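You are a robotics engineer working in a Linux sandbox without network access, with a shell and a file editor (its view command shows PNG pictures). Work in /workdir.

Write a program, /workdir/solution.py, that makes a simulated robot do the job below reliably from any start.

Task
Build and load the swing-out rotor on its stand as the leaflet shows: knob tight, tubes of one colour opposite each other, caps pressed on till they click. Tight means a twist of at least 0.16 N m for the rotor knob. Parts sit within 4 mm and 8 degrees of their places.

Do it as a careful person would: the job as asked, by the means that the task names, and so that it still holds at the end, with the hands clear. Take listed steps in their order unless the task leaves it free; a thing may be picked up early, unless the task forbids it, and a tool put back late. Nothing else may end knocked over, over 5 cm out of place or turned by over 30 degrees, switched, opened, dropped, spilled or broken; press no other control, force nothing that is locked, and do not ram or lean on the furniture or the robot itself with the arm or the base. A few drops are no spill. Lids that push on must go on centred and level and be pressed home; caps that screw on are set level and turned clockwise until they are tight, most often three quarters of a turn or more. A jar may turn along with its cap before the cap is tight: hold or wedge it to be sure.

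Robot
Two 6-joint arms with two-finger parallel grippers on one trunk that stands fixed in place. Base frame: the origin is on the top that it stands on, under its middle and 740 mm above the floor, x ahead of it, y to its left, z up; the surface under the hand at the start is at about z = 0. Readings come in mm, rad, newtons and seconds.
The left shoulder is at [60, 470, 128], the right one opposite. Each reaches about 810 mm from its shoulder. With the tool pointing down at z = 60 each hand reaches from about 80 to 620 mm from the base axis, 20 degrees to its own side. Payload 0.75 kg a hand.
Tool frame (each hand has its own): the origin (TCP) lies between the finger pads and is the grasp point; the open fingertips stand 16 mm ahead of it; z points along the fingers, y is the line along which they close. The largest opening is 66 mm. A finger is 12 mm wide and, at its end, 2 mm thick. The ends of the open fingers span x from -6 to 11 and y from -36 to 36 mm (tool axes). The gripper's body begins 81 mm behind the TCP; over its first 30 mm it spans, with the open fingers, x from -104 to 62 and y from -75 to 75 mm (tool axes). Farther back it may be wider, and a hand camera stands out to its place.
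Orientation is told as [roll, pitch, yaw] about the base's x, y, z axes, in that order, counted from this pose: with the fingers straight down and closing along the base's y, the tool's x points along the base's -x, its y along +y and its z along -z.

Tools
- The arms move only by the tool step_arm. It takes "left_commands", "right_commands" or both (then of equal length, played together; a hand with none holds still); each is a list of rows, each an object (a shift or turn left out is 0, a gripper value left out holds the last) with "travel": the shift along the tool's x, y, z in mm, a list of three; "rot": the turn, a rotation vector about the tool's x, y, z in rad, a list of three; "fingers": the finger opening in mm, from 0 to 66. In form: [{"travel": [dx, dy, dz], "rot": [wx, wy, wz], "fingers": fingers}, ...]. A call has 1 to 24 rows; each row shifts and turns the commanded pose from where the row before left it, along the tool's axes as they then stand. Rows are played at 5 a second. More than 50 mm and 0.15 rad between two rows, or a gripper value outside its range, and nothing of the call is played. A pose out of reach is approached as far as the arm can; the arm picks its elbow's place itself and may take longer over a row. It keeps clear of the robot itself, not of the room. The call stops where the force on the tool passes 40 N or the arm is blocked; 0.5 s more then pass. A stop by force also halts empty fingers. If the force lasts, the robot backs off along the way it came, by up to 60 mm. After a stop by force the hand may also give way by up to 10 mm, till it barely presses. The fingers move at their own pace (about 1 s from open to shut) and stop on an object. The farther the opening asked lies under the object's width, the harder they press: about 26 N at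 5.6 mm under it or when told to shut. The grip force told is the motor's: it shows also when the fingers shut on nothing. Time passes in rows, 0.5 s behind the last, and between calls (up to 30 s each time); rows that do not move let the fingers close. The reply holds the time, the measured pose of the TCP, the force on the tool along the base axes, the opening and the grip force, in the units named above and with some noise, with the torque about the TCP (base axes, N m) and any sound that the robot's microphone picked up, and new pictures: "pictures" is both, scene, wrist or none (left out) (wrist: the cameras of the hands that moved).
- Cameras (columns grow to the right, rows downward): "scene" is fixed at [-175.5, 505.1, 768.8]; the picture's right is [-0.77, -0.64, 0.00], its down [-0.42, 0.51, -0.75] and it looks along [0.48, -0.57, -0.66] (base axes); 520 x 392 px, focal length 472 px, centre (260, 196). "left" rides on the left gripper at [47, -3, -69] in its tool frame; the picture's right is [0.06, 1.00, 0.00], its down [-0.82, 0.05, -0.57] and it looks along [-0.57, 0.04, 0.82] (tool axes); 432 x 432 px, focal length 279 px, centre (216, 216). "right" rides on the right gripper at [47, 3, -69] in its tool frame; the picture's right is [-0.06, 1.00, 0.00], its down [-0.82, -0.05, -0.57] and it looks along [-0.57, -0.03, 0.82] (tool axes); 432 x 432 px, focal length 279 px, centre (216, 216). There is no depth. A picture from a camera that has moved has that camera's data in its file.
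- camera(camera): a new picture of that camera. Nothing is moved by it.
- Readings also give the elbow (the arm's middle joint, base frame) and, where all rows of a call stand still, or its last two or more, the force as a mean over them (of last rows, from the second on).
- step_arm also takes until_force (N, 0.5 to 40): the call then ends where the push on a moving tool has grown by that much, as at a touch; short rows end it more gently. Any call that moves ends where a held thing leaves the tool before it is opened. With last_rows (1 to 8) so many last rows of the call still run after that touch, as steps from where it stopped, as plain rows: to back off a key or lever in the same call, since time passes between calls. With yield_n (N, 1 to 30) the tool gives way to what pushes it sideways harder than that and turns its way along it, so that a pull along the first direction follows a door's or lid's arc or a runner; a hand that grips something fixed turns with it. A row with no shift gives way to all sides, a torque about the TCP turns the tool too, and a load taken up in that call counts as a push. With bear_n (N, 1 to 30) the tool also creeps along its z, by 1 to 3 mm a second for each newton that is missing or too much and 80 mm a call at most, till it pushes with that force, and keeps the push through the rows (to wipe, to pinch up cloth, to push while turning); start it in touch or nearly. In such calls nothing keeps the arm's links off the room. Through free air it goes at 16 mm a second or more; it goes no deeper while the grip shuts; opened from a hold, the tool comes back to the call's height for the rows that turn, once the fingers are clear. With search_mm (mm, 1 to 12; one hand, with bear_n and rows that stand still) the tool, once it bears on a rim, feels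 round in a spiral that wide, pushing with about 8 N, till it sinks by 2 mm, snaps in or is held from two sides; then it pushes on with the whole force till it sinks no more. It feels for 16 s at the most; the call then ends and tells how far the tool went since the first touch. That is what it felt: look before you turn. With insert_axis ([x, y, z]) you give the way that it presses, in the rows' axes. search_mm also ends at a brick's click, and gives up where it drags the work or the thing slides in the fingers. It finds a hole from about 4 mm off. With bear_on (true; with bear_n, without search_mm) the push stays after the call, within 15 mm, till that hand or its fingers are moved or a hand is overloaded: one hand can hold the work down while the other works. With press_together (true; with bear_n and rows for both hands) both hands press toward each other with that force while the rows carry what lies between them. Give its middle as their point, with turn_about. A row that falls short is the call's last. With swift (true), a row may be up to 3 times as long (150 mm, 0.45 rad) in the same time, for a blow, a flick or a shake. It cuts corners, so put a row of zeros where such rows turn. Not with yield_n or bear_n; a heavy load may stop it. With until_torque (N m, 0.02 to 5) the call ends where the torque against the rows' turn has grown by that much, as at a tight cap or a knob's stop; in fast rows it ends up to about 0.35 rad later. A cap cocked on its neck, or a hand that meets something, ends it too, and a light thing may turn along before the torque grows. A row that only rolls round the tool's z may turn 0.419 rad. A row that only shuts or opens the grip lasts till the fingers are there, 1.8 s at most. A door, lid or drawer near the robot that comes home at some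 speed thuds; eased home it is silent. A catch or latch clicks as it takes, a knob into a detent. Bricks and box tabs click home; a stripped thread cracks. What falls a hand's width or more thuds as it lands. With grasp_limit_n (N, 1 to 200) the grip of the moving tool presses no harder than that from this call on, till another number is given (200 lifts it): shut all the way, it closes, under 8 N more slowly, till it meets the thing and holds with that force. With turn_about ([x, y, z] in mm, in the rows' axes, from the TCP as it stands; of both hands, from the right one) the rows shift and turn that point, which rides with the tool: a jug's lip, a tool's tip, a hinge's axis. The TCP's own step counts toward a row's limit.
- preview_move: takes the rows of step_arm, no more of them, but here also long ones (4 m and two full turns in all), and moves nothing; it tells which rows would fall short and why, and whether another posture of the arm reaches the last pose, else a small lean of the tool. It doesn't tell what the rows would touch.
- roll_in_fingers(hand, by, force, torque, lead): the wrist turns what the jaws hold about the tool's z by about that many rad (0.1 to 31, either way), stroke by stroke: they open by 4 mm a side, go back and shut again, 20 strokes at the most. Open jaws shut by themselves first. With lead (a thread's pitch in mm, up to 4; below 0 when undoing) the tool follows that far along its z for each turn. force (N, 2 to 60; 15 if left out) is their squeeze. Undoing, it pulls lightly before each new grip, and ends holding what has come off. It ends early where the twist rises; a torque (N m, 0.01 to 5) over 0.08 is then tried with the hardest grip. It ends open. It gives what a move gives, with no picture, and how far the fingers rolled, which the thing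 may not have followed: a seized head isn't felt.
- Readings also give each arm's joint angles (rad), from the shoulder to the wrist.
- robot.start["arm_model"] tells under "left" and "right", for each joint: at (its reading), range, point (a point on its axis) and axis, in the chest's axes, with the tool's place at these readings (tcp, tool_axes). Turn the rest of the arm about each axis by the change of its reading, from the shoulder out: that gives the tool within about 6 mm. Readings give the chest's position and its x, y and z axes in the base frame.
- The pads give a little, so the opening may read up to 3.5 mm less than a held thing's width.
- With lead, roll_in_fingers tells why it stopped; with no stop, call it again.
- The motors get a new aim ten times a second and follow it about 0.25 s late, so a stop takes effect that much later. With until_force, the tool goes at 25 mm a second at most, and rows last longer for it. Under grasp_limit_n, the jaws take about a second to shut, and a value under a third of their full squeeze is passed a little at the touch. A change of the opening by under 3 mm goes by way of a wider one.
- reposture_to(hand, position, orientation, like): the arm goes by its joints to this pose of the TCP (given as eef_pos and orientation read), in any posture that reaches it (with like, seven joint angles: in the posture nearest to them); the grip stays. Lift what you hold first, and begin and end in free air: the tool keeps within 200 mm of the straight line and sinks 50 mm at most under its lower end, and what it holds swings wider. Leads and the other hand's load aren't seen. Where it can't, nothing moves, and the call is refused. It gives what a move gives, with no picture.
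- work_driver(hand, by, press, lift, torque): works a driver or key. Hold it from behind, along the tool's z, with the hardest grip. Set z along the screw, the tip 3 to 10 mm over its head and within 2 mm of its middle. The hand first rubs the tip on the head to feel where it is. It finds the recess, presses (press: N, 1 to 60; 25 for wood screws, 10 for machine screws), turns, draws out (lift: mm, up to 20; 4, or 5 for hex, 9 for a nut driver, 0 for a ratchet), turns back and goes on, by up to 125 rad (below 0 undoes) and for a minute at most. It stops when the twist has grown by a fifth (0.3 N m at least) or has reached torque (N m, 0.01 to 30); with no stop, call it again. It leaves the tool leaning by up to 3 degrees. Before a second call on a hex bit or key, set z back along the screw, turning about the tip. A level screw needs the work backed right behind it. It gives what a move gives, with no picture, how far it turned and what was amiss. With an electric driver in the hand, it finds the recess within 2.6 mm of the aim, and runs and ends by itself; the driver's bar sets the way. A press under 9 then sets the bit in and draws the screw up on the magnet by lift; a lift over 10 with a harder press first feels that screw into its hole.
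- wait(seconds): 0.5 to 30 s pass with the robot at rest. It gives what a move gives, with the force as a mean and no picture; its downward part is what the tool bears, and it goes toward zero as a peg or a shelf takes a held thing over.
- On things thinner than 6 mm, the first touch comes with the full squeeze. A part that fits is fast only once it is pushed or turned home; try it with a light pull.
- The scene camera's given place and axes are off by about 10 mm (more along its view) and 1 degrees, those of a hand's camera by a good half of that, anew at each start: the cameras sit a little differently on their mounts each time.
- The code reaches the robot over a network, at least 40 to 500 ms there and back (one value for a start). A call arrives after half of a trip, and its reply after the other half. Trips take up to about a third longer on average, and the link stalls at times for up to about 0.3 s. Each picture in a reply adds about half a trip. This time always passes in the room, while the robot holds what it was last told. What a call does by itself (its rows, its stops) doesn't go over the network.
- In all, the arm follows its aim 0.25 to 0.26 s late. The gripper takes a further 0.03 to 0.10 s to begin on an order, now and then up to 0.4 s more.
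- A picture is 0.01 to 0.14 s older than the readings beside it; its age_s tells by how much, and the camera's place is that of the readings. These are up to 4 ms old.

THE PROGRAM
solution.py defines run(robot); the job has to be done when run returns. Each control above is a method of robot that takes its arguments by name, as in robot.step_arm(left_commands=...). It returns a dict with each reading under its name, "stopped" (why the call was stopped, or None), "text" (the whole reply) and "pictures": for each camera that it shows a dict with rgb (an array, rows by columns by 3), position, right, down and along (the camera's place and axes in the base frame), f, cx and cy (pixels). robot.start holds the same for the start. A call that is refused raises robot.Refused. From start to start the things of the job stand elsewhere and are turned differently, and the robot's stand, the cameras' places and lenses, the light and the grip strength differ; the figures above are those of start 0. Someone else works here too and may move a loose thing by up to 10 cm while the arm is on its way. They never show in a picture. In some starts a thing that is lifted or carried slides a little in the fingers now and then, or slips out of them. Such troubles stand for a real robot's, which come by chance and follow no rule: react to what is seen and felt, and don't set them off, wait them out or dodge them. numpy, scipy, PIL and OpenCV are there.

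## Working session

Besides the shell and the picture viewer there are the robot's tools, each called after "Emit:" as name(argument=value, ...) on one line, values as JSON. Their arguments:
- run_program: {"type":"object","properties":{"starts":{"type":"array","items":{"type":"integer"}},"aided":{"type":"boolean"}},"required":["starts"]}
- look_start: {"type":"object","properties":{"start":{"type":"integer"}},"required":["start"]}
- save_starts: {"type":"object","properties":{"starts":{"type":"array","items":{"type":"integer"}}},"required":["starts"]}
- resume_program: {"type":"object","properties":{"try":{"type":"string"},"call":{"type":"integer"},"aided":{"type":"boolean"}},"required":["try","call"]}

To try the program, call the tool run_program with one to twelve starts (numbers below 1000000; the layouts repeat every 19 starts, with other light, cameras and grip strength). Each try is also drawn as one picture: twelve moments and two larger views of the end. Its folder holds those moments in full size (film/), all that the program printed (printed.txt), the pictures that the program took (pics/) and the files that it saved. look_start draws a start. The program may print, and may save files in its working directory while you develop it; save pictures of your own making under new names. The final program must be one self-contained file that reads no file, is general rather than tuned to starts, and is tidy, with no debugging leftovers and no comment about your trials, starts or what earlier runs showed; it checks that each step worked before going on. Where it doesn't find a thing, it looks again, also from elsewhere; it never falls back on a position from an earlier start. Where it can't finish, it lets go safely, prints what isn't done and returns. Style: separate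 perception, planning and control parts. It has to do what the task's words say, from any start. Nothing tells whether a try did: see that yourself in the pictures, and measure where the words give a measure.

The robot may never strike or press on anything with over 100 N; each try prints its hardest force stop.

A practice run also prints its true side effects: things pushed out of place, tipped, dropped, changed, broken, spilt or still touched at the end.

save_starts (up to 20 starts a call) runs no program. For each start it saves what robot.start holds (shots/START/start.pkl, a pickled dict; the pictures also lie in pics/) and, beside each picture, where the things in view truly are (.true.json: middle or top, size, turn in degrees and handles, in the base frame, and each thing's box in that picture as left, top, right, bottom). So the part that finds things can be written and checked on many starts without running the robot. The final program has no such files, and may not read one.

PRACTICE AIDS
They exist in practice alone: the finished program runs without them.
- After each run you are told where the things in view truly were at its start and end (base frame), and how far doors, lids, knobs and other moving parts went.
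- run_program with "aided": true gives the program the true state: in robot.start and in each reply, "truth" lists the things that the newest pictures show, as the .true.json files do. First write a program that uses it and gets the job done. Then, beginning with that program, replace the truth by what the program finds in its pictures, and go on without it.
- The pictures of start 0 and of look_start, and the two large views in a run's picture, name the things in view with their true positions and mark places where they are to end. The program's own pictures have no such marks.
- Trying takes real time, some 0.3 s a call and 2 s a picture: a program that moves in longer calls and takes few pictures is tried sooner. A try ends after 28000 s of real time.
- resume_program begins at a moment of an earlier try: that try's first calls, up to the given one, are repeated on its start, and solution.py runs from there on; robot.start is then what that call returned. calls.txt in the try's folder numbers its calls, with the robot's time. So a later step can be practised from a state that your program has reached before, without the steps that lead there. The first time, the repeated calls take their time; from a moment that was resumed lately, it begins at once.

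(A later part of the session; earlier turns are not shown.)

```bash
cd /workdir && cat src/25_body.py src/30_views.py src/35_fitting.py
```

```text
# ======================================================================================
# Geometry: the robot's body
# ======================================================================================

WIDE_OPEN = 66.0

# Balls (x, y, z, radius) that cover the links, with room to spare everywhere but at the fingers.
FINGER_BALLS = np.array([(1, 1, 14, 2), (6, 1, 14, 2), (-0.5, 3, 7, 3.5), (6.5, 3, 7, 3.5), (-2, 4.5, -1, 5.5), (7, 4.5, -1, 5.5),
                         (-5, 7, -12, 8), (9, 7, -12, 8), (-9, 9, -25, 11), (11, 9, -25, 11),
                         (-15, 12, -41, 14), (15, 12, -41, 14), (-17, 13, -60, 17), (17, 13, -60, 17)])
HAND_BALLS = np.array([(x, y, -87, 23) for x in (-17, 12) for y in (-62, -31, 0, 31, 62)]
                      + [(-95, 0, -112, 38), (-55, 0, -115, 35), (50, 0, -82, 22), (0, 0, -120, 40),
                         (0, 0, -155, 46), (0, 0, -200, 42)])
FOREARM_BALLS = np.array([(x, 0, 0, 40) for x in range(45, 300, 45)])
UPPER_ARM_BALLS = np.array([(0, 0, z, 38) for z in (160, 200, 240)]
                           + [(x, y, z, r) for x, z, r in ((10, 285, 30), (60, 300, 34)) for y in (-30, 30)])
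TRUNK = Shape("trunk", 1, 600, 900,
              [Drum(55, 0, 110), Drum(32, 0, 900)]
              + [Drum(radius, 0, height, shift(60, y)) for y in (-470, 470) for radius, height in ((102, 22), (68, 160))]
              + [Block((-200, y - 100, 0), (60, y + 100, 22)) for y in (-470, 470)]
              + [Block((-200, y - 60, 0), (60, y + 60, 80)) for y in (-470, 470)], [], "dark", [])


@dataclass
class Balls:
    centres: np.ndarray
    radii: np.ndarray

    def hides(self, points, eye):
        along = points - eye
        share = np.clip((self.centres - eye) @ along.T / np.sum(along**2, axis=1), 0, 1)
        return np.any(norm(eye + share[..., None] * along - self.centres[:, None]) < self.radii[:, None], axis=0)

    def distance(self, points):
        return np.min(cdist(points, self.centres) - self.radii, axis=1)


def arm_balls(chain, joints, opening):
    """The balls of an arm in one posture, or in each of a stack of postures."""
    upper, fore, tool = chain.frames(joints)
    finger = FINGER_BALLS + [0, opening / 2, 0, 0]
    links = [(tool, finger), (tool, finger * [1, -1, 1, 1]), (tool, HAND_BALLS), (fore, FOREARM_BALLS), (upper, UPPER_ARM_BALLS)]
    return Balls(np.concatenate([apply(frame, balls[:, :3]) for frame, balls in links], axis=-2),
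                 np.concatenate([balls[:, 3] for _, balls in links]))


def skin(shape):
    """Points all over the outside of a part."""
    return np.vstack([shape.outline(np.array(eye))[::5, :3] for eye in ((400, 0, -200), (-200, 350, 200), (-200, -350, 0))])


# ======================================================================================
# Perception: pictures
# ======================================================================================

class ArmModel:
    """Where an arm and its camera truly are, given its joint readings."""

    # Spread of the joint offsets, the shoulder's pose and the camera's mount.
    SPREAD = np.r_[0.01, 0.01, 0.01, 0.04, 0.04, 0.05,
                   1.5, 1.5, 1.0, 0.007, 0.007, 0.0001,
                   5.0, 5.0, 8.0, 0.012, 0.012, 0.012]

    def __init__(self, start, side):
        self.side = side
        self.readings = Readings(start, side)
        camera = start["pictures"][side]
        axes = Rotation.from_matrix(np.column_stack([camera["right"], camera["down"], camera["along"]]))
        self.told_mount = inverse(self.readings.tool(start)) @ make_pose(axes.as_matrix(), camera["position"])
        self.set_errors(np.zeros(len(self.SPREAD)))
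        self.table_colour = np.ones(3)

    def with_errors(self, errors):
        chain = Chain(nudge(self.readings.chain.shoulder, errors[6:12]), errors[:6])
        return chain, nudge(self.told_mount, errors[12:])

    def set_errors(self, errors):
        self.errors = errors
        self.chain, self.mount = self.with_errors(errors)

    def camera_slopes(self, joints):
        """How the camera's pose changes with each error, for a stack of postures."""
        cameras = self.chain.tool(joints) @ self.mount
        slopes = []
        for step in np.diag(self.SPREAD * 1e-3):
            chain, mount = self.with_errors(self.errors + step)
            moved = chain.tool(joints) @ mount
            spin = Rotation.from_matrix(moved[:, :3, :3] @ cameras[:, :3, :3].transpose(0, 2, 1))
            slopes.append(np.c_[(moved - cameras)[:, :3, 3], spin.as_rotvec()] / step.sum())
        return np.stack(slopes, axis=-1)


# Colours by their brightness, warmth and redness, each as a log ratio to the table's colour.
COLOURS = {
    "table": lambda light, warm, red: (light > -0.9) & (np.abs(warm) < 0.1),
    "milky": lambda light, warm, red: (light > -0.6) & (warm > 0.04) & (warm < 0.18),
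    "grey": lambda light, warm, red: (light > -0.6) & (warm > 0.14) & (warm < 0.4),
    "dark": lambda light, warm, red: (light < -0.7) & (np.abs(warm) < 0.4),
    "black": lambda light, warm, red: (light < np.where(warm > 0.15, 0.0, -0.7)) & (np.abs(warm) < 0.4),
    "yellow": lambda light, warm, red: (warm > 0.45) & (red < 0.5),
    "red": lambda light, warm, red: red > 0.6,
    "blue": lambda light, warm, red: warm < -0.3,
}


def finger_corners(opening):
    """The corners of both fingers in tool axes."""
    sections = [(16, -1, 8, 0, 2), (0, -7, 12, 0, 9), (-20, -16, 19, 1, 17), (-48, -28, 28, 3, 24), (-62, -28, 28, 3, 24)]
    finger = np.array([(x, opening / 2 + y, z) for z, *sizes in sections for x in sizes[:2] for y in sizes[2:]])
    return finger, finger * [1, -1, 1]


def read_pixels(image, pixels):
    column = np.clip(pixels[..., 0] + 0.5, 0, image.shape[1] - 1).astype(int)
    row = np.clip(pixels[..., 1] + 0.5, 0, image.shape[0] - 1).astype(int)
    return image[row, column]


class View:
    """One picture of a hand camera, with the posture that it was taken in."""

    JITTER = np.array([0.15, 0.15, 0.15, 0.0005, 0.0005, 0.0005])

    def __init__(self, model, reply):
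        picture = reply["pictures"][model.side]
        self.model = model
        self.rgb = np.ascontiguousarray(picture["rgb"], dtype=np.uint8)
        self.smooth = cv2.GaussianBlur(self.rgb.astype(np.float32), (0, 0), 0.6)
        self.grain = 1.0 + 1.5 * np.percentile(norm(np.diff(self.smooth[:200], axis=1)), 40)
        self.focal = picture["f"]
        self.centre = np.array([picture["cx"], picture["cy"]]) - 0.5
        self.joints = model.readings.joints(reply)
        self.opening = reply[model.side + "_gripper_width"]
        self.jitter = np.zeros(6)
        self.screens = []  # things that blocked the sight at that moment only
        self.place()

    def place(self):
        """Brings the camera's pose up to date with the arm model."""
        self.camera = nudge(self.model.chain.tool(self.joints) @ self.model.mount, self.jitter)
        self.tool = self.camera @ inverse(self.model.mount)
        self.eye = self.camera[:3, 3]
        self.open_sight = np.zeros(self.rgb.shape[:2], np.uint8)
        self.open_sight[3:-3, 3:-3] = 1
        for corners in finger_corners(self.opening):
            hull = cv2.convexHull(np.round(self.project(apply(self.tool, corners))[0]).astype(np.int32))
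            cv2.fillConvexPoly(self.open_sight, hull, 0)
            cv2.polylines(self.open_sight, [hull], True, 0, 9)

    @cached_property
    def edge_fields(self):
        """Each pixel's edge direction as a doubled angle, sharp and blurred."""
        fields = []
        for blur in (0.9, 2.2):
            image = cv2.GaussianBlur(self.smooth, (0, 0), blur)
            slope = (cv2.Sobel(image, -1, 1, 0) + 1j * cv2.Sobel(image, -1, 0, 1)) * (0.5 + blur) / 8
            doubled = np.sum(slope**2, axis=-1)
            strength = np.abs(doubled).astype(np.float32)
            rivals = cv2.GaussianBlur(strength, (0, 0), 2 * blur)
            fields.append(np.complex64(doubled / (strength + 0.2 * rivals + self.grain**2)))
        return fields

    def has_colour(self, pixels, colour):
        red, green, blue = np.moveaxis(np.log(read_pixels(self.smooth, pixels) / self.model.table_colour + 0.05), -1, 0)
        return COLOURS[colour](green, red - blue, red - green)

    def project(self, points):
        """Pixels and depths of points."""
        local = (points - self.eye) @ self.camera[:3, :3]
        depth = local[..., 2]
        return local[..., :2] / np.maximum(depth, 1.0)[..., None] * self.focal + self.centre, depth

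    def shows(self, pixels):
        return read_pixels(self.open_sight, pixels) > 0

    def rays(self, pixels):
        flat = (np.asarray(pixels, float) - self.centre) / self.focal
        return unit(np.concatenate([flat, np.ones_like(flat[..., :1])], axis=-1) @ self.camera[:3, :3].T)

    def pixel_slopes(self, points):
        """How each point's pixel moves with the point (n x 2 x 3)."""
        axes = self.camera[:3, :3].T
        local = (points - self.eye) @ axes.T
        depth = np.maximum(local[:, 2], 1.0)[:, None, None]
        return self.focal / depth * (axes[:2] - local[:, :2, None] / depth * axes[2])


def nudge_slopes(point_slopes, levers):
    """Turns slopes by a point's place into slopes by the nudge of the body that carries it."""
    levers = levers.reshape(levers.shape[:1] + (1,) * (point_slopes.ndim - 2) + (3,))
    return np.concatenate([point_slopes, np.cross(levers, point_slopes)], axis=-1)


# ======================================================================================
# Perception: fitting a part's outline to the edges in pictures
# ======================================================================================

@dataclass
class Match:
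    points: np.ndarray
    slopes: np.ndarray  # how each weighted offset changes as its point moves
    offsets: np.ndarray
    hits: float


@dataclass
class Fit:
    pose: np.ndarray
    support: float  # the share of the outline in view that lies on edges
    evidence: int  # how many outline points were in view
    doubt: np.ndarray  # the standard deviation of each of the six ways to move


def in_the_way(part, others, view):
    """The things that may stand between a camera and a part."""
    eye, along = view.eye, part.middle - view.eye
    found = list(view.screens)
    for other in others:
        share = np.clip((other.middle - eye) @ along / (along @ along), 0, 1)
        if other is not part and other.shape.opaque and norm(eye + share * along - other.middle) < other.size + part.size * share:
            found.append(other)
    return found


def visible_outline(shape, pose, view, screens):
    """A part's edge points that a view shows, with their pixels and normals."""
    edges = carry_edges(pose, shape.outline(apply(inverse(pose), view.eye)))
    points = edges[:, :3]
    pixels, depth = view.project(points)
    along = view.project(points + edges[:, 3:])[0] - pixels
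    seen = view.shows(pixels) & (depth > 20) & (norm(along) * depth > 0.2 * view.focal)
    for screen in screens:
        seen &= ~screen.hides(points, view.eye)
    return points[seen], pixels[seen], unit(along[seen, ::-1] * [1, -1])


def edge_offsets(view, pixels, normals, reach):
    """How far along each normal the likeliest edge lies, and how clear it is (0 to 1)."""
    steps = np.arange(-math.ceil(reach) - 1.5, math.ceil(reach) + 1.6, 0.5)
    across = pixels[:, None] + steps[:, None] * normals[:, None]
    profile = sum(cv2.remap(view.smooth, np.float32(across + aside * normals[:, None, ::-1] * [1, -1]), None,
                            cv2.INTER_CUBIC, borderMode=cv2.BORDER_REPLICATE) for aside in (-1.5, 0, 1.5)) / 3
    slope = norm(profile[:, 2:] - profile[:, :-2])
    before, here, after = slope[:, :-2], slope[:, 1:-1], slope[:, 2:]
    offsets = steps[2:-2] + 0.25 * (after - before) / np.maximum(2 * here - before - after, 1e-6)
    clarity = np.where((here > before) & (here >= after), here**2 / (here**2 + view.grain**2), 0)
    best = np.argmax(clarity * here**0.25 * np.exp(-(steps[2:-2] / reach) ** 2), axis=1)
    rows = np.arange(len(pixels))
    return np.clip(offsets[rows, best], -reach, reach), clarity[rows, best]


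def match_outline(shape, pose, view, screens, slack):
    """Pairs the outline of a part, which may be off by slack mm, with the edges in one view."""
    points, pixels, normals = visible_outline(shape, pose, view, screens)
    if len(points) == 0:
        return Match(points, points, np.zeros(0), 0.0)
    scale = view.focal / np.median(norm(points - view.eye))
    reach = max(slack * scale, 1.5 + 0.5 * scale)
    offsets, clarity = edge_offsets(view, pixels, normals, reach)
    weight = np.sqrt(clarity) / (1 + (offsets / (0.35 * reach)) ** 2) / (0.8 + 0.4 * scale)
    slopes = np.einsum("ni,nij->nj", normals * weight[:, None], view.pixel_slopes(points))
    return Match(points, slopes, offsets * weight, clarity @ np.exp(-(offsets / (0.9 + 0.3 * scale)) ** 2))


def fit_part(part, views, others, spread, pivot=None, slack=4.0):
    """Refines a part's pose. It may shift and turn by about spread, in the axes of the pivot."""
    pivot = part.pose if pivot is None else pivot
    carried = inverse(pivot) @ part.pose
    screens = [in_the_way(part, others, view) for view in views]
    firmness = np.diag(1 / np.maximum(spread, 1e-5) ** 2)
    motion, pose = np.zeros(6), part.pose
    for share in (1, 1, 0.7, 0.5, 0.3, 0.15, 0, 0):
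        matrix, gradient = firmness.copy(), -firmness @ motion
        matches = [match_outline(part.shape, pose, view, own, share * slack) for view, own in zip(views, screens)]
        for match in matches:
            slopes = nudge_slopes(match.slopes @ pivot[:3, :3], apply(inverse(pivot), match.points) - motion[:3])
            matrix += slopes.T @ slopes
            gradient += slopes.T @ match.offsets
        motion += np.linalg.solve(matrix, gradient)
        pose = pivot @ nudge(np.eye(4), motion) @ carried
    evidence = sum(len(match.points) for match in matches)
    return Fit(pose, sum(match.hits for match in matches) / max(evidence, 1), evidence, np.sqrt(np.diag(np.linalg.inv(matrix))))


def views_of(part, views, most=8):
    """The views that show a part best."""
    showing = []
    for view in views:
        pixels, depth = view.project(apply(part.pose, part.shape.colour_points))
        share = np.mean(view.shows(pixels) & (depth > 20))
        if share > 0.3:
            showing.append((norm(part.middle - view.eye) / share, view))
    return [view for _, view in sorted(showing, key=lambda entry: entry[0])[:most]]
```

```bash
cd /workdir && cat src/40_calibration.py src/45_search.py src/48_scene.py
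```

```text
# ======================================================================================
# Perception: self-calibration
# ======================================================================================

def find_features(view):
    grey = cv2.cvtColor(view.rgb, cv2.COLOR_RGB2GRAY)
    grey = cv2.convertScaleAbs(grey, alpha=200 / max(np.percentile(grey, 98), 50))
    finder = cv2.SIFT_create(nfeatures=600, contrastThreshold=0.02, enable_precise_upscale=True)
    keys, codes = finder.detectAndCompute(grey, view.open_sight)
    if codes is None:
        return np.zeros((0, 2)), np.zeros((0, 128), np.float32)
    return np.array([key.pt for key in keys]), np.sqrt(codes / codes.sum(axis=1, keepdims=True))


def match_features(view_a, features_a, view_b, features_b):
    """Index pairs of features that look alike and agree with one motion of the camera."""
    nothing = np.zeros((2, 0), int)
    if min(len(features_a[0]), len(features_b[0])) < 15:
        return nothing
    distance = np.sqrt(np.maximum(2 - 2 * features_a[1] @ features_b[1].T, 0))
    planes = unit(np.cross(view_a.rays(features_a[0]), view_b.eye - view_a.eye))
    leeway = 0.1 + 15 / max(norm(view_b.eye - view_a.eye), 1)
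    distance[np.abs(planes @ view_b.rays(features_b[0]).T) > leeway] = 2
    nearest = np.partition(distance, 1, axis=1)
    a = np.flatnonzero((nearest[:, 0] < 0.75 * nearest[:, 1]) & (nearest[:, 0] < 0.5))
    b = distance[a].argmin(axis=1)
    if len(a) < 15:
        return nothing
    _, fits = cv2.findEssentialMat((features_a[0][a] - view_a.centre) / view_a.focal,
                                   (features_b[0][b] - view_b.centre) / view_b.focal,
                                   np.eye(3), cv2.RANSAC, 0.995, 1 / view_a.focal, 200)
    if fits is None or fits.sum() < 14:
        return nothing
    return np.array([a, b])[:, fits.ravel() > 0]


class Landmarks:
    """Points of the room that several pictures show."""

    def __init__(self, views):
        self.views = views
        features = [find_features(view) for view in views]
        first = np.cumsum([0] + [len(pixels) for pixels, _ in features])
        links = np.hstack([match_features(views[i], features[i], views[j], features[j]) + first[[[i], [j]]]
                           for i, j in itertools.combinations(range(len(views)), 2)])
        graph = sparse.coo_matrix((np.ones(links.shape[1]), tuple(links)), shape=(first[-1], first[-1]))
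        track = connected_components(graph, directed=False)[1]
        owner = np.repeat(np.arange(len(views)), np.diff(first))
        pixels = np.vstack([pixels for pixels, _ in features])
        rays = np.vstack([view.rays(found[0]) for view, found in zip(views, features)])
        eyes = np.array([view.eye for view in views])[owner]
        points, sightings = [], []
        for number in np.flatnonzero(np.bincount(track) >= 3):
            seen = np.flatnonzero(track == number)
            across = np.eye(3) - rays[seen, :, None] * rays[seen, None, :]
            if len(set(owner[seen])) < 0.85 * len(seen) or np.linalg.eigvalsh(across.sum(axis=0))[0] < 0.02:
                continue
            point = np.linalg.solve(across.sum(axis=0), np.einsum("nij,nj->i", across, eyes[seen]))
            seen = seen[norm(unit(point - eyes[seen]) - rays[seen]) < 0.12]
            if len(seen) >= 3 and norm(point - eyes[seen]).min() > 100:
                sightings += [(len(points), index) for index in seen]
                points.append(point)
        self.points = np.array(points).reshape(-1, 3)
        self.point_of, chosen = np.array(sightings, int).reshape(-1, 2).T
        self.view_of, self.pixels = owner[chosen], pixels[chosen]

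    def misses(self):
        """Each sighting's miss in pixels and its slopes by the point."""
        miss, slopes = np.zeros((len(self.pixels), 2)), np.zeros((len(self.pixels), 2, 3))
        for index, view in enumerate(self.views):
            mine = self.view_of == index
            points = self.points[self.point_of[mine]]
            miss[mine] = view.project(points)[0] - self.pixels[mine]
            slopes[mine] = view.pixel_slopes(points)
        return miss, slopes

    def normal_equations(self, tolerance):
        """Least-squares terms for the cameras' nudges, and a function that makes the points follow."""
        miss, by_point = self.misses()
        weight = 1 / (0.4 * np.sqrt(1 + (norm(miss) / tolerance) ** 2))
        miss, by_point = miss * weight[:, None], by_point * weight[:, None, None]
        eyes = np.array([view.eye for view in self.views])
        by_view = -nudge_slopes(by_point, self.points[self.point_of] - eyes[self.view_of])
        rows = np.arange(len(miss) + 1)
        views = sparse.bsr_matrix((by_view, self.view_of, rows), shape=(miss.size, 6 * len(eyes))).tocsr()
        points = sparse.bsr_matrix((by_point, self.point_of, rows), shape=(miss.size, self.points.size)).tocsr()
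        blocks = np.zeros((len(self.points), 3, 3)) + 1e-4 * np.eye(3)
        np.add.at(blocks, self.point_of, by_point.transpose(0, 2, 1) @ by_point)
        order = np.arange(len(blocks) + 1)
        yielding = sparse.bsr_matrix((np.linalg.inv(blocks), order[:-1], order)).tocsr()
        coupling, pull = views.T @ points, points.T @ miss.ravel()

        def follow(step):
            self.points -= (yielding @ (pull + coupling.T @ step)).reshape(-1, 3)

        matrix = (views.T @ views - coupling @ yielding @ coupling.T).toarray()
        return matrix, views.T @ miss.ravel() - coupling @ (yielding @ pull), follow

    def sure_points(self):
        good = np.bincount(self.point_of, norm(self.misses()[0]) < 0.8, len(self.points))
        return self.points[good >= 3]


class Outlines:
    """Parts that stand on the table and that several pictures show."""

    def __init__(self, views, parts, others):
        self.views, self.parts, self.others = views, parts, others

    def normal_equations(self, tolerance):
        """Least-squares terms for the cameras' nudges, and a function that makes the parts follow."""
        size = 6 * len(self.views)
        matrix, gradient, followers = np.zeros((size, size)), np.zeros(size), []
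        for part in self.parts:
            own = np.diag(1 / np.array([10, 10, 0.2, 1e-5, 1e-5, 0.1 if part.shape.period else 1e-5]) ** 2)
            pull, coupling = own[2] * part.foot[2], np.zeros((size, 6))
            for view in views_of(part, self.views, 14):
                match = match_outline(part.shape, part.pose, view, in_the_way(part, self.others, view), tolerance)
                rows = slice(6 * self.views.index(view), 6 * self.views.index(view) + 6)
                by_part = nudge_slopes(match.slopes, match.points - part.foot)
                by_view = -nudge_slopes(match.slopes, match.points - view.eye)
                own += by_part.T @ by_part
                pull -= by_part.T @ match.offsets
                coupling[rows] = by_view.T @ by_part
                matrix[rows, rows] += by_view.T @ by_view
                gradient[rows] -= by_view.T @ match.offsets
            yielding = np.linalg.inv(own)
            matrix -= coupling @ yielding @ coupling.T
            gradient -= coupling @ yielding @ pull
            followers.append((part, yielding @ pull, yielding @ coupling.T))

        def follow(step):
            for part, drift, response in followers:
                part.pose = nudge(part.pose, -drift - response @ step)

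        return matrix, gradient, follow


def calibrate(models, views, sources, tolerances):
    """Adjusts the arm models until all pictures agree about the landmarks and outlines."""
    size = len(ArmModel.SPREAD)
    shared = size * len(models)
    firmness = 1 / np.r_[np.tile(ArmModel.SPREAD, len(models)), np.tile(View.JITTER, len(views))] ** 2
    errors = np.concatenate([model.errors for model in models] + [view.jitter for view in views])
    for tolerance in tolerances:
        matrices, gradients, followers = zip(*[source.normal_equations(tolerance) for source in sources])
        effect = np.zeros((len(views), 6, len(models), size))
        for index, model in enumerate(models):
            own = [view.model is model for view in views]
            effect[own, :, index] = model.camera_slopes(np.array([view.joints for view in views])[own])
        effect = np.hstack([effect.reshape(-1, shared), np.eye(6 * len(views))])
        step = -np.linalg.solve(effect.T @ sum(matrices) @ effect + np.diag(firmness),
                                effect.T @ sum(gradients) + firmness * errors)
        for follow in followers:
            follow(effect @ step)
        errors = errors + step
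        for model, own_errors in zip(models, errors[:shared].reshape(-1, size)):
            model.set_errors(own_errors)
        for view, jitter in zip(views, errors[shared:].reshape(-1, 6)):
            view.jitter = jitter
            view.place()


# ======================================================================================
# Perception: finding the parts and the bounds of the room
# ======================================================================================

RACK_FLOOR = 4.5
CONVINCING = 0.53  # the support from which a fit counts as a sighting


def table_grid(x_range, y_range, spacing=4.0):
    x, y = np.meshgrid(np.arange(*x_range, spacing), np.arange(*y_range, spacing), indexing="ij")
    return np.stack([x, y, np.zeros_like(x)], axis=-1)


def learn_table_colour(model, views):
    spots = table_grid((120, 400), (-450, 250), 10).reshape(-1, 3)
    samples = []
    for view in views:
        if view.model is model:
            pixels = view.project(spots)[0]
            samples.append(read_pixels(view.smooth, pixels)[view.shows(pixels)])
    model.table_colour = np.median(np.vstack(samples), axis=0)


def colour_share(points, colour, views, screens=()):
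    """For each row of points, the share of their sightings that have the colour."""
    agreeing, seen = np.zeros(len(points)), np.zeros(len(points))
    for view in views:
        rows = rows_in_sight(points.mean(axis=1), view, screens)
        pixels = view.project(points[rows])[0]
        shown = view.shows(pixels)
        agreeing[rows] += np.mean(shown & view.has_colour(pixels, colour), axis=1)
        seen[rows] += np.mean(shown, axis=1)
    return agreeing / (seen + 0.2)


def rows_in_sight(points, view, screens):
    pixels, depth = view.project(points)
    rows = np.flatnonzero((depth > 40) & (depth < 700) & (np.abs(pixels - view.centre).max(axis=1) < 1.1 * view.centre[0]))
    for screen in [*screens, *view.screens]:
        rows = rows[~screen.hides(points[rows], view.eye)]
    return rows


def edge_score(shape, poses, views, screens):
    """For each of many poses, how well the edges in the views follow a rough outline."""
    turns_freely = shape is not ROTOR
    up = poses[0, 2, :3]
    eye = [230, 0, shape.height / 2 + 300 * up[2]] if turns_freely else 1000 * up
    edges = shape.outline(np.array(eye))
    edges = edges[::1 + len(edges) // 70]
    total, seen = np.zeros(len(poses)), np.zeros(len(poses))
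    for view in views:
        rows = rows_in_sight(apply(poses, [[0, 0, shape.height / 2]])[:, 0], view, screens)
        facing = poses[rows]
        if turns_freely:
            toward = np.einsum("ni,nij->nj", view.eye - facing[:, :3, 3], facing[:, :3, :3])
            facing = facing @ turn("z", np.arctan2(toward[:, 1], toward[:, 0]))
        pixels, depth = view.project(apply(facing, edges[:, :3]))
        along = unit(view.project(apply(facing, edges[:, :3] + edges[:, 3:]))[0] - pixels) @ [1, -1j]
        sharp, blurred = (read_pixels(field, pixels) for field in view.edge_fields)
        shown = view.shows(pixels)
        total[rows] -= np.mean(shown * np.real(np.where(depth > 190, sharp, blurred) * along**2), axis=1)
        seen[rows] += np.mean(shown, axis=1)
    return total / (seen + 0.5)


def resting_poses(shape, posture):
    """The ways in which a part can rest with its middle over the origin."""
    if posture == "lying":
        return turn("z", np.arange(0, 180, 10) * DEG) @ shift(-shape.height / 2, 0, shape.radius) @ turn("y", math.pi / 2)
    spins = turn("z", np.arange(0, 90, 5 if shape is ROTOR else 90) * DEG)
    if posture == "inverted":
        return spins @ shift(z=shape.height) @ turn("y", math.pi)
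    return spins @ shift(z=RACK_FLOOR if shape in TUBES else 0)


def best_variant(part, variants, views, others):
    """The one of several poses whose outline the views bear out best."""
    screens = [in_the_way(part, others, view) for view in views]

    def merit(pose):
        matches = [match_outline(part.shape, pose, view, own, 0) for view, own in zip(views, screens)]
        return sum(match.hits - 0.4 * len(match.points) for match in matches)

    return max(variants, key=merit)


def fit_resting(part, views, others, slack=5.0, level=0.5):
    """Fits a part that rests on the table or in the rack; level is the doubt about the table's height."""
    lying = abs(part.pose[2, 2]) < 0.7
    wobble = 0.04 if part.shape in TUBES else 0.02 if lying else 0
    spread = [10, 10, level, wobble, wobble, 0.2 if lying or part.shape.period else 0]
    return fit_part(part, views, others, spread, shift(*part.middle), slack)


def settle_guess(part, views, others, level):
    """Takes a roughly found part to its exact pose, with the right end up and the right spin."""
    views = views_of(part, views)
    fit = fit_resting(part, views, others, level=level)
    variants = [np.eye(4)]
    if part.shape in (BUCKET, STAND):
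        variants = list(turn("z", np.linspace(0, part.shape.period, 24, endpoint=False)))
    if abs(part.pose[2, 2]) < 0.7:
        variants += [shift(z=part.shape.height) @ turn("x", math.pi) @ spin for spin in variants]
    if len(variants) == 1 or fit.support < 0.35:
        return fit
    part.pose = best_variant(part, [fit.pose @ variant for variant in variants], views, others)
    return fit_resting(part, views, others, 2.0, level)


def search(shape, posture, spots, views, known, most, level=0.5):
    """Looks for parts of one kind over spots of the table; returns them, the surest first."""
    for other in known:
        if not (shape in TUBES and other.shape is RACK):
            spots = spots[other.distance(spots + [0, 0, 8]) > min(shape.radius, 20) - 4]
    screens = [other for other in known if other.shape is LEAFLET]
    rests = resting_poses(shape, posture)
    if len(rests) > 1 and shape not in TUBES:
        core = apply(rests[0], [[0, 0, shape.height / 2]])
        spots = spots[colour_share(spots[:, None] + core, shape.colour, views, screens) > 0.5]
    poses = []
    for rest in rests:
        share = colour_share(spots[:, None] + apply(rest, shape.colour_points), shape.colour, views, screens)
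        likely = np.argsort(-share)[:min(np.sum(share > 0.45), 12000 // len(rests))]
        poses.append((shift(*spots[likely].T) @ rest, share[likely]))
    poses, share = (np.concatenate(column) for column in zip(*poses))
    if len(poses) == 0:
        return []
    score = edge_score(shape, poses, views, screens) * share
    middles = apply(poses, [[0, 0, shape.height / 2]])[:, 0]
    fits = []
    for _ in range(most):
        best = score.argmax()
        if score[best] < 0.08:
            break
        fit = settle_guess(Part(shape, poses[best]), views, known, level)
        if fit.support > CONVINCING and fit.evidence > 25:
            fits.append((fit.support * share[best] * fit.evidence / (fit.evidence + 30), fit))
        score[norm(middles - middles[best]) < 1.5 * shape.radius] = 0
    return [Part(shape, fit.pose) for _, fit in sorted(fits, key=lambda entry: -entry[0])]


def find_leaflet(stand, landmarks, views):
    """The leaflet leans behind the stand and carries most of the landmarks."""
    printed = landmarks[(landmarks[:, 0] > stand.foot[0] + 60) & (np.abs(landmarks[:, 1] - stand.foot[1]) < 250)]
    guess = shift(np.median(printed @ LEAFLET_SLANT[:3, 0]) / LEAFLET_SLANT[0, 0], stand.foot[1])
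    fits = [fit_part(Part(LEAFLET, guess @ shift(y=aside)), views, [], [5, 30, 0, 0, 0, 0.05], slack=12)
            for aside in (-36, -18, 0, 18, 36)]
    return Part(LEAFLET, max(fits, key=lambda fit: fit.support).pose)


def find_walls(leaflet, views):
    """The walls behind the leaflet and to its right begin where the table's colour ends."""
    walls = []
    for heading, span in ((0, (-420, -230)), (-90, (-300, 60))):
        frame = leaflet.pose @ turn("z", heading * DEG)
        strips = table_grid((0, 800), span, 4)[:, ::4]
        share = colour_share(apply(frame, strips), "table", views, [leaflet])
        walls.append(Part(WALL, frame @ shift(strips[np.argmax(np.cumsum(share - 0.35)), 0, 0])))
    return walls


def find_rack(tubes, views):
    feet = np.array([tube.foot for tube in tubes])
    along = np.linalg.svd(feet - feet.mean(axis=0))[2][0]
    rack = Part(RACK, shift(*feet.mean(axis=0)[:2]) @ turn("z", bearing(along)))
    rack.pose = fit_resting(rack, views_of(rack, views), tubes).pose
    return rack


class Scene:
    """What is known of the table."""

    KINDS = (ADAPTER, BUCKET, ROTOR, *TUBES, COLLAR, KNOB, CAP)

    def __init__(self, models):
        self.models = models
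        self.things = [Part(TRUNK, np.eye(4))]
        self.stand = None
        self.spots = table_grid((-70, 720), (-760, 420)).reshape(-1, 3)
        self.floor = self.spots

    def all_of(self, *shapes):
        return [thing for thing in self.things if thing.shape in shapes]

    def loose(self, *shapes):
        return [part for part in self.all_of(*shapes or self.KINDS) if part.seat is None]

    def missing(self):
        return [shape for shape in self.KINDS if len(self.all_of(shape)) < shape.number]

    def learn(self, views):
        """Calibrates the arms and finds the room and the parts in a first round of pictures."""
        landmarks = Landmarks(views)
        calibrate(self.models, views, [landmarks], (20, 10, 5, 3, 2, 1, 1, 0.7, 0.5, 0.5))
        for model in self.models:
            learn_table_colour(model, views)
        stands = search(STAND, "upright", self.spots, views, self.things, 3, level=5)
        if not stands:
            raise Trouble("the stand was not found")
        self.stand = stands[0]
        leaflet = find_leaflet(self.stand, landmarks.sure_points(), views)
        self.things += [self.stand, leaflet]
        self.spots = self.spots[self.spots[:, 1] < self.stand.foot[1] + 420]
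        for shapes, level in ((self.KINDS[:3], 5), (self.KINDS, 0.5)):
            self.find(shapes, views, ["upright"], level)
            standing = self.all_of(STAND, ROTOR, BUCKET, ADAPTER, COLLAR, KNOB)
            calibrate(self.models, views, [landmarks, Outlines(views, standing, self.things)], (3, 2, 1, 0.5, 0.5))
        leaflet.pose = find_leaflet(self.stand, landmarks.sure_points(), views).pose
        self.things += find_walls(leaflet, views)
        for part in self.all_of(CAP, *TUBES):
            part.pose = fit_resting(part, views_of(part, views), self.things).pose
        self.find(self.KINDS, views)
        around = self.spots[::3, None] + ring(25, 0, 6)[:, :3]
        self.floor = self.spots[::3][(colour_share(around, "table", views, [leaflet]) > 0.45) & (self.spots[::3, 0] > 60)]

    def find(self, shapes, views, postures=("upright", "lying", "inverted"), level=0.5):
        """Adds the missing parts that the views show."""
        for posture, shape in itertools.product(postures, shapes):
            wanted = shape.number - len(self.all_of(shape))
            if wanted and posture in POSTURES.get(shape, ("upright", "lying")):
                self.things += search(shape, posture, self.spots, views, self.things, wanted + 2, level)[:wanted]
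        if len(self.all_of(*TUBES)) == 4 and not self.all_of(RACK):
            self.things.append(find_rack(self.all_of(*TUBES), views))


POSTURES = {ROTOR: ("upright",), COLLAR: ("upright", "lying"), KNOB: ("upright", "lying", "inverted"), CAP: ("upright", "lying", "inverted")}
```

```bash
cd /workdir && cat dev/ed.py dev/lib.py dev/log.py dev/snaps.py mont.py; ls runs | tail -8; ls; ls runs/010*/ | head -30; cat runs/010*/printed.txt | head -60 | cut -c1-220
```

```text
def sub(f,*pairs):
    import glob
    f=glob.glob(f'/workdir/src/{f}*')[0] if f.isdigit() else f
    s=open(f).read()
    for a,b in zip(pairs[::2],pairs[1::2]):
        assert a in s,(f,a);s=s.replace(a,b)
    open(f,'w').write(s)
def between(f,a,b,new):
    import glob
    f=glob.glob(f'/workdir/src/{f}*')[0] if f.isdigit() else f
    s=open(f).read();i=s.index(a);j=s.index(b,i+1) if b else len(s)
    open(f,'w').write(s[:i]+new+s[j:])
import sys,glob,pickle,time,os
os.chdir('/workdir');sys.path[:0]=['dev','.','exp']
from log import readlog;from mont import mont
for f in sorted(glob.glob('src/*.py')): exec(compile(open(f).read(),f,'exec'))
np.set_printoptions(suppress=True,linewidth=200,precision=2)
def survey(st,cal=True):
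    L=readlog(f'00[78]_start{st}');start=L[0][2]
    M={s:ArmModel(start,s) for s in SIDES}
    V=[View(M[s],e[2]) for e in L[1:] for s in e[2]['pictures']]
    T={}
    for e in L:
        for t in e[2].get('truth') or []: T[(t['name'],tuple(t['centre']))]=t
    f=f'exp/c{st}.pkl';P=None
    if cal and os.path.exists(f):
        E,J,P=pickle.load(open(f,'rb'))
        for s in SIDES:M[s].set_errors(E[s])
        for v,j in zip(V,J):v.jitter=j;v.place()
    elif cal:
        lm=Landmarks(V);calibrate(list(M.values()),V,[lm],(20,10,5,3,2,1,1,.7,.5,.5,.5));P=lm.sure_points();pickle.dump(({s:M[s].errors for s in SIDES},[v.jitter for v in V],P),open(f,'wb'))
    for m in M.values(): learn_table_colour(m,V)
    return M,V,P,list(T.values())
NAME={'rotor':ROTOR,'brass collar':COLLAR,'rotor knob':KNOB,'rotor bucket':BUCKET,'tube adapter':ADAPTER,'red sample tube':TUBES[0],'blue sample tube':TUBES[1],'bucket cap':CAP}
def true_parts(T): return [Part(NAME[t['name']],shift(*t['centre'][:2],t['foot_top_z'][0])@turn('z',t['yaw']*DEG)) for t in T if t['tilt']<10]
def crop(v,parts,others=(),c=None,half=None,size=240,gam=.7,rot=False):
    p=parts[0];uv,d=v.project(p.middle if c is None else np.array(c,float));h=(half or p.size*1.15)*v.focal/d;k=size/2/h
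    A=np.array([[k,0,size/2-k*uv[0]],[0,k,size/2-k*uv[1]]])
    im=cv2.warpAffine(v.rgb,A,(size,size),flags=cv2.INTER_CUBIC);im=(255*(im/255.)**gam).astype(np.uint8)
    for p,col in zip(parts,[(255,0,0),(0,255,0),(255,0,255),(0,255,255)]*9):
        for q in visible_outline(p.shape,p.pose,v,in_the_way(p,others,v))[1]: cv2.circle(im,tuple(np.round((A@np.r_[q,1])*16).astype(int).tolist()),12,col,-1,cv2.LINE_AA,4)
    return im[::-1,::-1].copy()
def full(v,parts,others=(),k=1.5,gam=.7):
    im=cv2.resize(v.rgb,None,fx=k,fy=k,interpolation=cv2.INTER_CUBIC);im=(255*(im/255.)**gam).astype(np.uint8)
    for p,col in zip(parts,[(255,0,0),(0,255,0),(255,0,255),(0,255,255)]*9):
        for q in visible_outline(p.shape,p.pose,v,in_the_way(p,others,v))[1]: cv2.circle(im,tuple(np.round(((q+.5)*k-.5)*16).astype(int).tolist()),12,col,-1,cv2.LINE_AA,4)
    return im[::-1,::-1].copy()
def show(ims,cols,f='v/m.jpg'): mont(ims,f,cols,1)
SH={s.name:s for s in (STAND,ROTOR,COLLAR,KNOB,BUCKET,ADAPTER,CAP,RACK,LEAFLET,WALL,TRUNK)+TUBES}
class Fake:
    def __init__(s,st): s.start=pickle.load(open(f'shots/{st}/start.pkl','rb'))
def world(st):
    E,J,K=pickle.load(open(f'exp/k{st}.pkl','rb'));r=Fake(st);A=[Arm(r,s) for s in SIDES]
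    for a in A: a.model.set_errors(E[a.side])
    return A,[Part(SH[n],p) for n,p in K]+[Part(TRUNK,np.eye(4))]
import pickle,cv2,glob
def readlog(run):
    f=open(glob.glob(f'/workdir/runs/{run}')[0]+'/log.pkl','rb');L=[]
    while True:
        try: e=pickle.load(f)
        except Exception: break
        for p in e[2]['pictures'].values(): p['rgb']=cv2.imdecode(p['rgb'],1)
        L.append(e)
    return L
import sys,glob,re;sys.path.insert(0,'/workdir')
from mont import mont
import numpy as np
from PIL import Image
d=glob.glob(f'/workdir/runs/{sys.argv[1]}')[0];lo,hi=int(sys.argv[2]),int(sys.argv[3]);pat=sys.argv[4] if len(sys.argv)>4 else ''
F=[f for f in sorted(glob.glob(d+'/s[0-9]*.jpg')) if lo<=int(f.split('/')[-1][1:5])<=hi and re.search(pat,f.split('/')[-1])]
print(len(F));mont([np.array(Image.open(f)) for f in F[:24]],'/workdir/v/m.jpg',min(len(F),8),.85 if len(F)>6 else 1)
import sys
from PIL import Image, ImageDraw
def mont(files,out,cols=3,scale=1.5,rot=False):
    ims=[Image.open(f).convert('RGB') if isinstance(f,str) else Image.fromarray(f) for f in files]
    w=int(max(i.width for i in ims)*scale);h=int(max(i.height for i in ims)*scale)
    W=Image.new('RGB',(w*cols,h*((len(ims)+cols-1)//cols)))
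    for k,im in enumerate(ims):
        if rot and im.width==im.height: im=im.rotate(180)
        im=im.resize((int(im.width*scale),int(im.height*scale)),Image.LANCZOS)
        ImageDraw.Draw(im).text((3,3),files[k].split('/')[-1] if isinstance(files[k],str) else str(k),fill=(255,255,0))
        W.paste(im,((k%cols)*w,(k//cols)*h))
    W.save(out,quality=92)
if __name__=='__main__':
    mont(sys.argv[5:],sys.argv[1],int(sys.argv[2]),float(sys.argv[3]),int(sys.argv[4]))
008_start16
008_start17
008_start18
008_start2
008_start8
009_start15
009_start5
010_start17
__pycache__
build.sh
dev
exp
mont.py
pics
runs
shots
solution.py
src
start0
tagm.py
v
calls.txt
film
film.png
log.pkl
pics
printed.txt
s0072_take_kno.jpg
s0080_held_kno.jpg
s0087_put_kno.jpg
s0090_take_rot.jpg
s0099_held_rot.jpg
s0102_held_rot.jpg
s0105_held_rot.jpg
s0108_held_rot.jpg
s0111_held_rot.jpg
s0114_held_rot.jpg
s0119_done_rot.jpg
s0122_take_col.jpg
s0130_held_col.jpg
s0133_held_col.jpg
s0136_held_col.jpg
s0139_held_col.jpg
s0144_done_col.jpg
s0148_take_kno.jpg
s0157_held_kno.jpg
s0161_held_kno.jpg
s0175_held_kno.jpg
s0193_held_kno.jpg
s0211_held_kno.jpg
s0229_held_kno.jpg
[69 128s] found [('trunk', 0, 0, 450), ('stand', 401, -91, 67), ('leaflet', 525, -91, 133), ('adapter', 221, -210, 50), ('adapter', 600, -366, 49), ('adapter', 571, -427, 50), ('adapter', 268, -406, 50), ('bucket', 423, 
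[69 128s] TAKE knob (303.4 -95.9 13.7) right tilt 0 cost 1.16 to (62.0 -148.0 0.0)
[69 128s] helper left [(1.9), (2.0), (2.2)]
[72 140s]  refit (-0.3 0.1 0.1 0.0 -0.0 -0.0) 0.87 44
[75 142s]  at grasp (0.6 0.3 0.1 0.0 -0.2 0.5)
[76 142s]  closed 36.70 22.20 (0.8 -0.2 -0.8 -0.1 0.0 0.4)
[80 148s]   held (1.7 -0.3 3.4 -0.1 3.0 0.1) 0.53 66 35.60
[81 149s]   moved 8.00 (0.9 -0.0 0.7 0.2 0.1 0.0) F (1.3 1.1 2.5)
[82 150s]   moved -0.50 (0.2 0.4 2.5 0.3 -0.2 0.2) F (1.2 -2.9 8.7)
[87 154s]  put (1.1 1.5 0.2 0.0 -0.0 0.0) 0.85
[87 154s] TAKE rotor (499.4 238.9 19.5) left tilt 30 cost 2.67 to (400.7 -91.5 76.3)
[87 154s] helper right [(0.8), (0.9), (1.0)]
[90 159s]  refit (-0.6 -0.7 0.4 -0.0 0.0 -0.0) 0.79 201
[93 161s]  at grasp (2.0 -0.4 1.7 -0.2 -0.5 -0.0)
[94 162s]  closed 38.60 22.10 (2.2 0.5 0.7 0.1 -0.3 0.3)
[99 170s]   held (-0.7 -0.6 1.2 0.1 -0.4 -0.1) 0.79 283 38.60
[100 171s]   moved 138.30 (-1.1 -0.1 -4.9 0.3 0.2 -0.2) F (9.3 -15.8 -1.2)
[102 173s]   held (0.1 0.1 -0.4 -0.1 -0.1 -0.0) 0.78 290 38.60
[102 173s]    off 62 (-1.1 0.3 -4.4 0.2 0.0 -0.1)
[103 174s]   moved 118.30 (0.5 0.4 -1.4 0.2 0.2 0.1) F (9.6 -16.2 -1.5)
[105 176s]   held (-0.2 0.1 0.2 0.0 -0.0 -0.1) 0.76 292 38.60
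[105 176s]    off 42 (0.7 0.3 -1.3 0.1 0.2 0.1)
[106 177s]   moved 104.30 (0.3 0.9 -0.4 -0.1 0.0 0.1) F (9.9 -15.1 -1.7)
[108 180s]   held (0.1 -0.0 -0.1 -0.0 0.1 0.0) 0.78 284 38.60
[108 180s]    off 28 (0.0 0.9 -0.4 -0.0 -0.0 0.1)
[109 181s]   moved 86.30 (-0.4 0.7 1.6 -0.1 -0.2 0.0) F (-2.2 4.5 -4.6)
[111 183s]   held (-0.1 -0.2 0.4 0.1 0.0 0.0) 0.80 261 38.60
[111 183s]    off 10 (-0.4 0.5 1.1 -0.1 -0.2 -0.1)
[112 185s]   moved 76.30 (-0.2 0.0 2.9 -0.2 -0.4 -0.1) F (1.9 -3.1 -1.2)
[114 186s]   held (-0.0 -0.1 0.2 0.0 0.0 -0.0) 0.81 253 38.60
[114 186s]    off 0 (-0.4 0.1 2.3 -0.1 -0.3 -0.2)
[119 191s]  MOUNTED (-0.3 0.5 -0.2 0.0 0.0 -0.4) 0.75
[119 192s] TAKE collar (236.4 -28.4 6.1) right tilt 0 cost 1.46 to (400.4 -91.0 114.2)
[119 192s] helper left [(1.2), (1.3), (1.8)]
[122 196s]  refit (-0.5 -0.2 -0.1 0.0 -0.0 0.0) 0.91 58
[125 198s]  at grasp (0.3 -0.0 0.8 0.3 -0.0 0.0)
[126 199s]  closed 29.10 22.20 (0.5 -0.5 -0.2 0.1 -0.1 -0.5)
[130 204s]   held (-0.4 0.5 -0.9 0.0 0.7 -0.0) 0.81 74 29.10
[131 205s]   moved 138.20 (-0.3 -0.2 -0.7 -0.1 -0.0 0.1) F (0.4 2.0 1.6)
[133 207s]   held (-0.1 0.1 0.2 -0.1 -0.1 -0.0) 0.86 75 29.10
[133 207s]    off 24 (-0.4 -0.5 -1.5 -0.3 0.1 0.1)
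[134 208s]   moved 126.20 (0.2 -0.4 -0.8 -0.2 0.0 0.0) F (4.9 5.9 1.6)
[136 210s]   held (0.3 -0.0 -0.4 0.1 0.2 -0.0) 0.87 73 29.10
[136 210s]    off 12 (0.5 -0.5 -0.4 -0.1 -0.2 0.0)
[137 211s]   moved 114.20 (0.2 -0.3 1.2 -0.2 0.2 -0.0) F (0.0 0.8 2.1)
[139 213s]   held (-0.2 -0.0 0.4 -0.1 -0.1 0.0) 0.85 40 29.10
[139 213s]    off 0 (0.1 -0.3 0.4 -0.2 0.3 -0.0)
[144 218s]  MOUNTED (0.4 -0.2 -0.0 0.7 0.1 -0.0) 0.88
[144 218s] TAKE knob (63.1 -146.5 14.2) right tilt 0 cost 1.26 to (400.9 -91.3 126.2)
[144 219s] helper left [(0.6), (0.9), (1.1)]
[148 224s]  refit (0.1 -0.3 0.1 0.0 -0.0 -0.0) 0.85 44
[151 226s]  at grasp (0.1 -0.0 0.1 0.2 0.1 -0.7)
[152 226s]  closed 35.80 21.60 (-0.1 -0.1 -1.0 0.0 0.1 -0.7)
[157 235s]   held (-1.1 -0.3 0.4 -0.2 -1.3 0.1) 0.73 54 35.80
[158 236s]   moved 138.20 (-0.7 -0.1 -2.9 -0.4 0.7 -0.2) F (5.9 8.3 0.8)
[159 237s]   moved 129.20 (-1.1 -0.3 2.2 -0.0 0.2 0.5) F (6.3 8.2 2.7)
[161 239s]   held (-0.0 0.1 -0.3 -0.3 -0.9 -0.0) 0.70 50 35.80
[162 240s] turn -2.01 -2.01 (-0.9 -0.0 5.3) [-0.48, 0.23, 0.15] (6.3 7.7 3.1) 35.80
[163 241s] turn -1.61 -1.62 (-0.7 0.4 5.2) [-0.46, 0.28, 0.1] (6.3 7.0 2.4) 35.80
[164 242s] turn -1.21 -1.21 (-0.2 0.7 5.2) [-0.16, 0.06, 0.14] (4.4 5.2 -1.6) 35.80
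```

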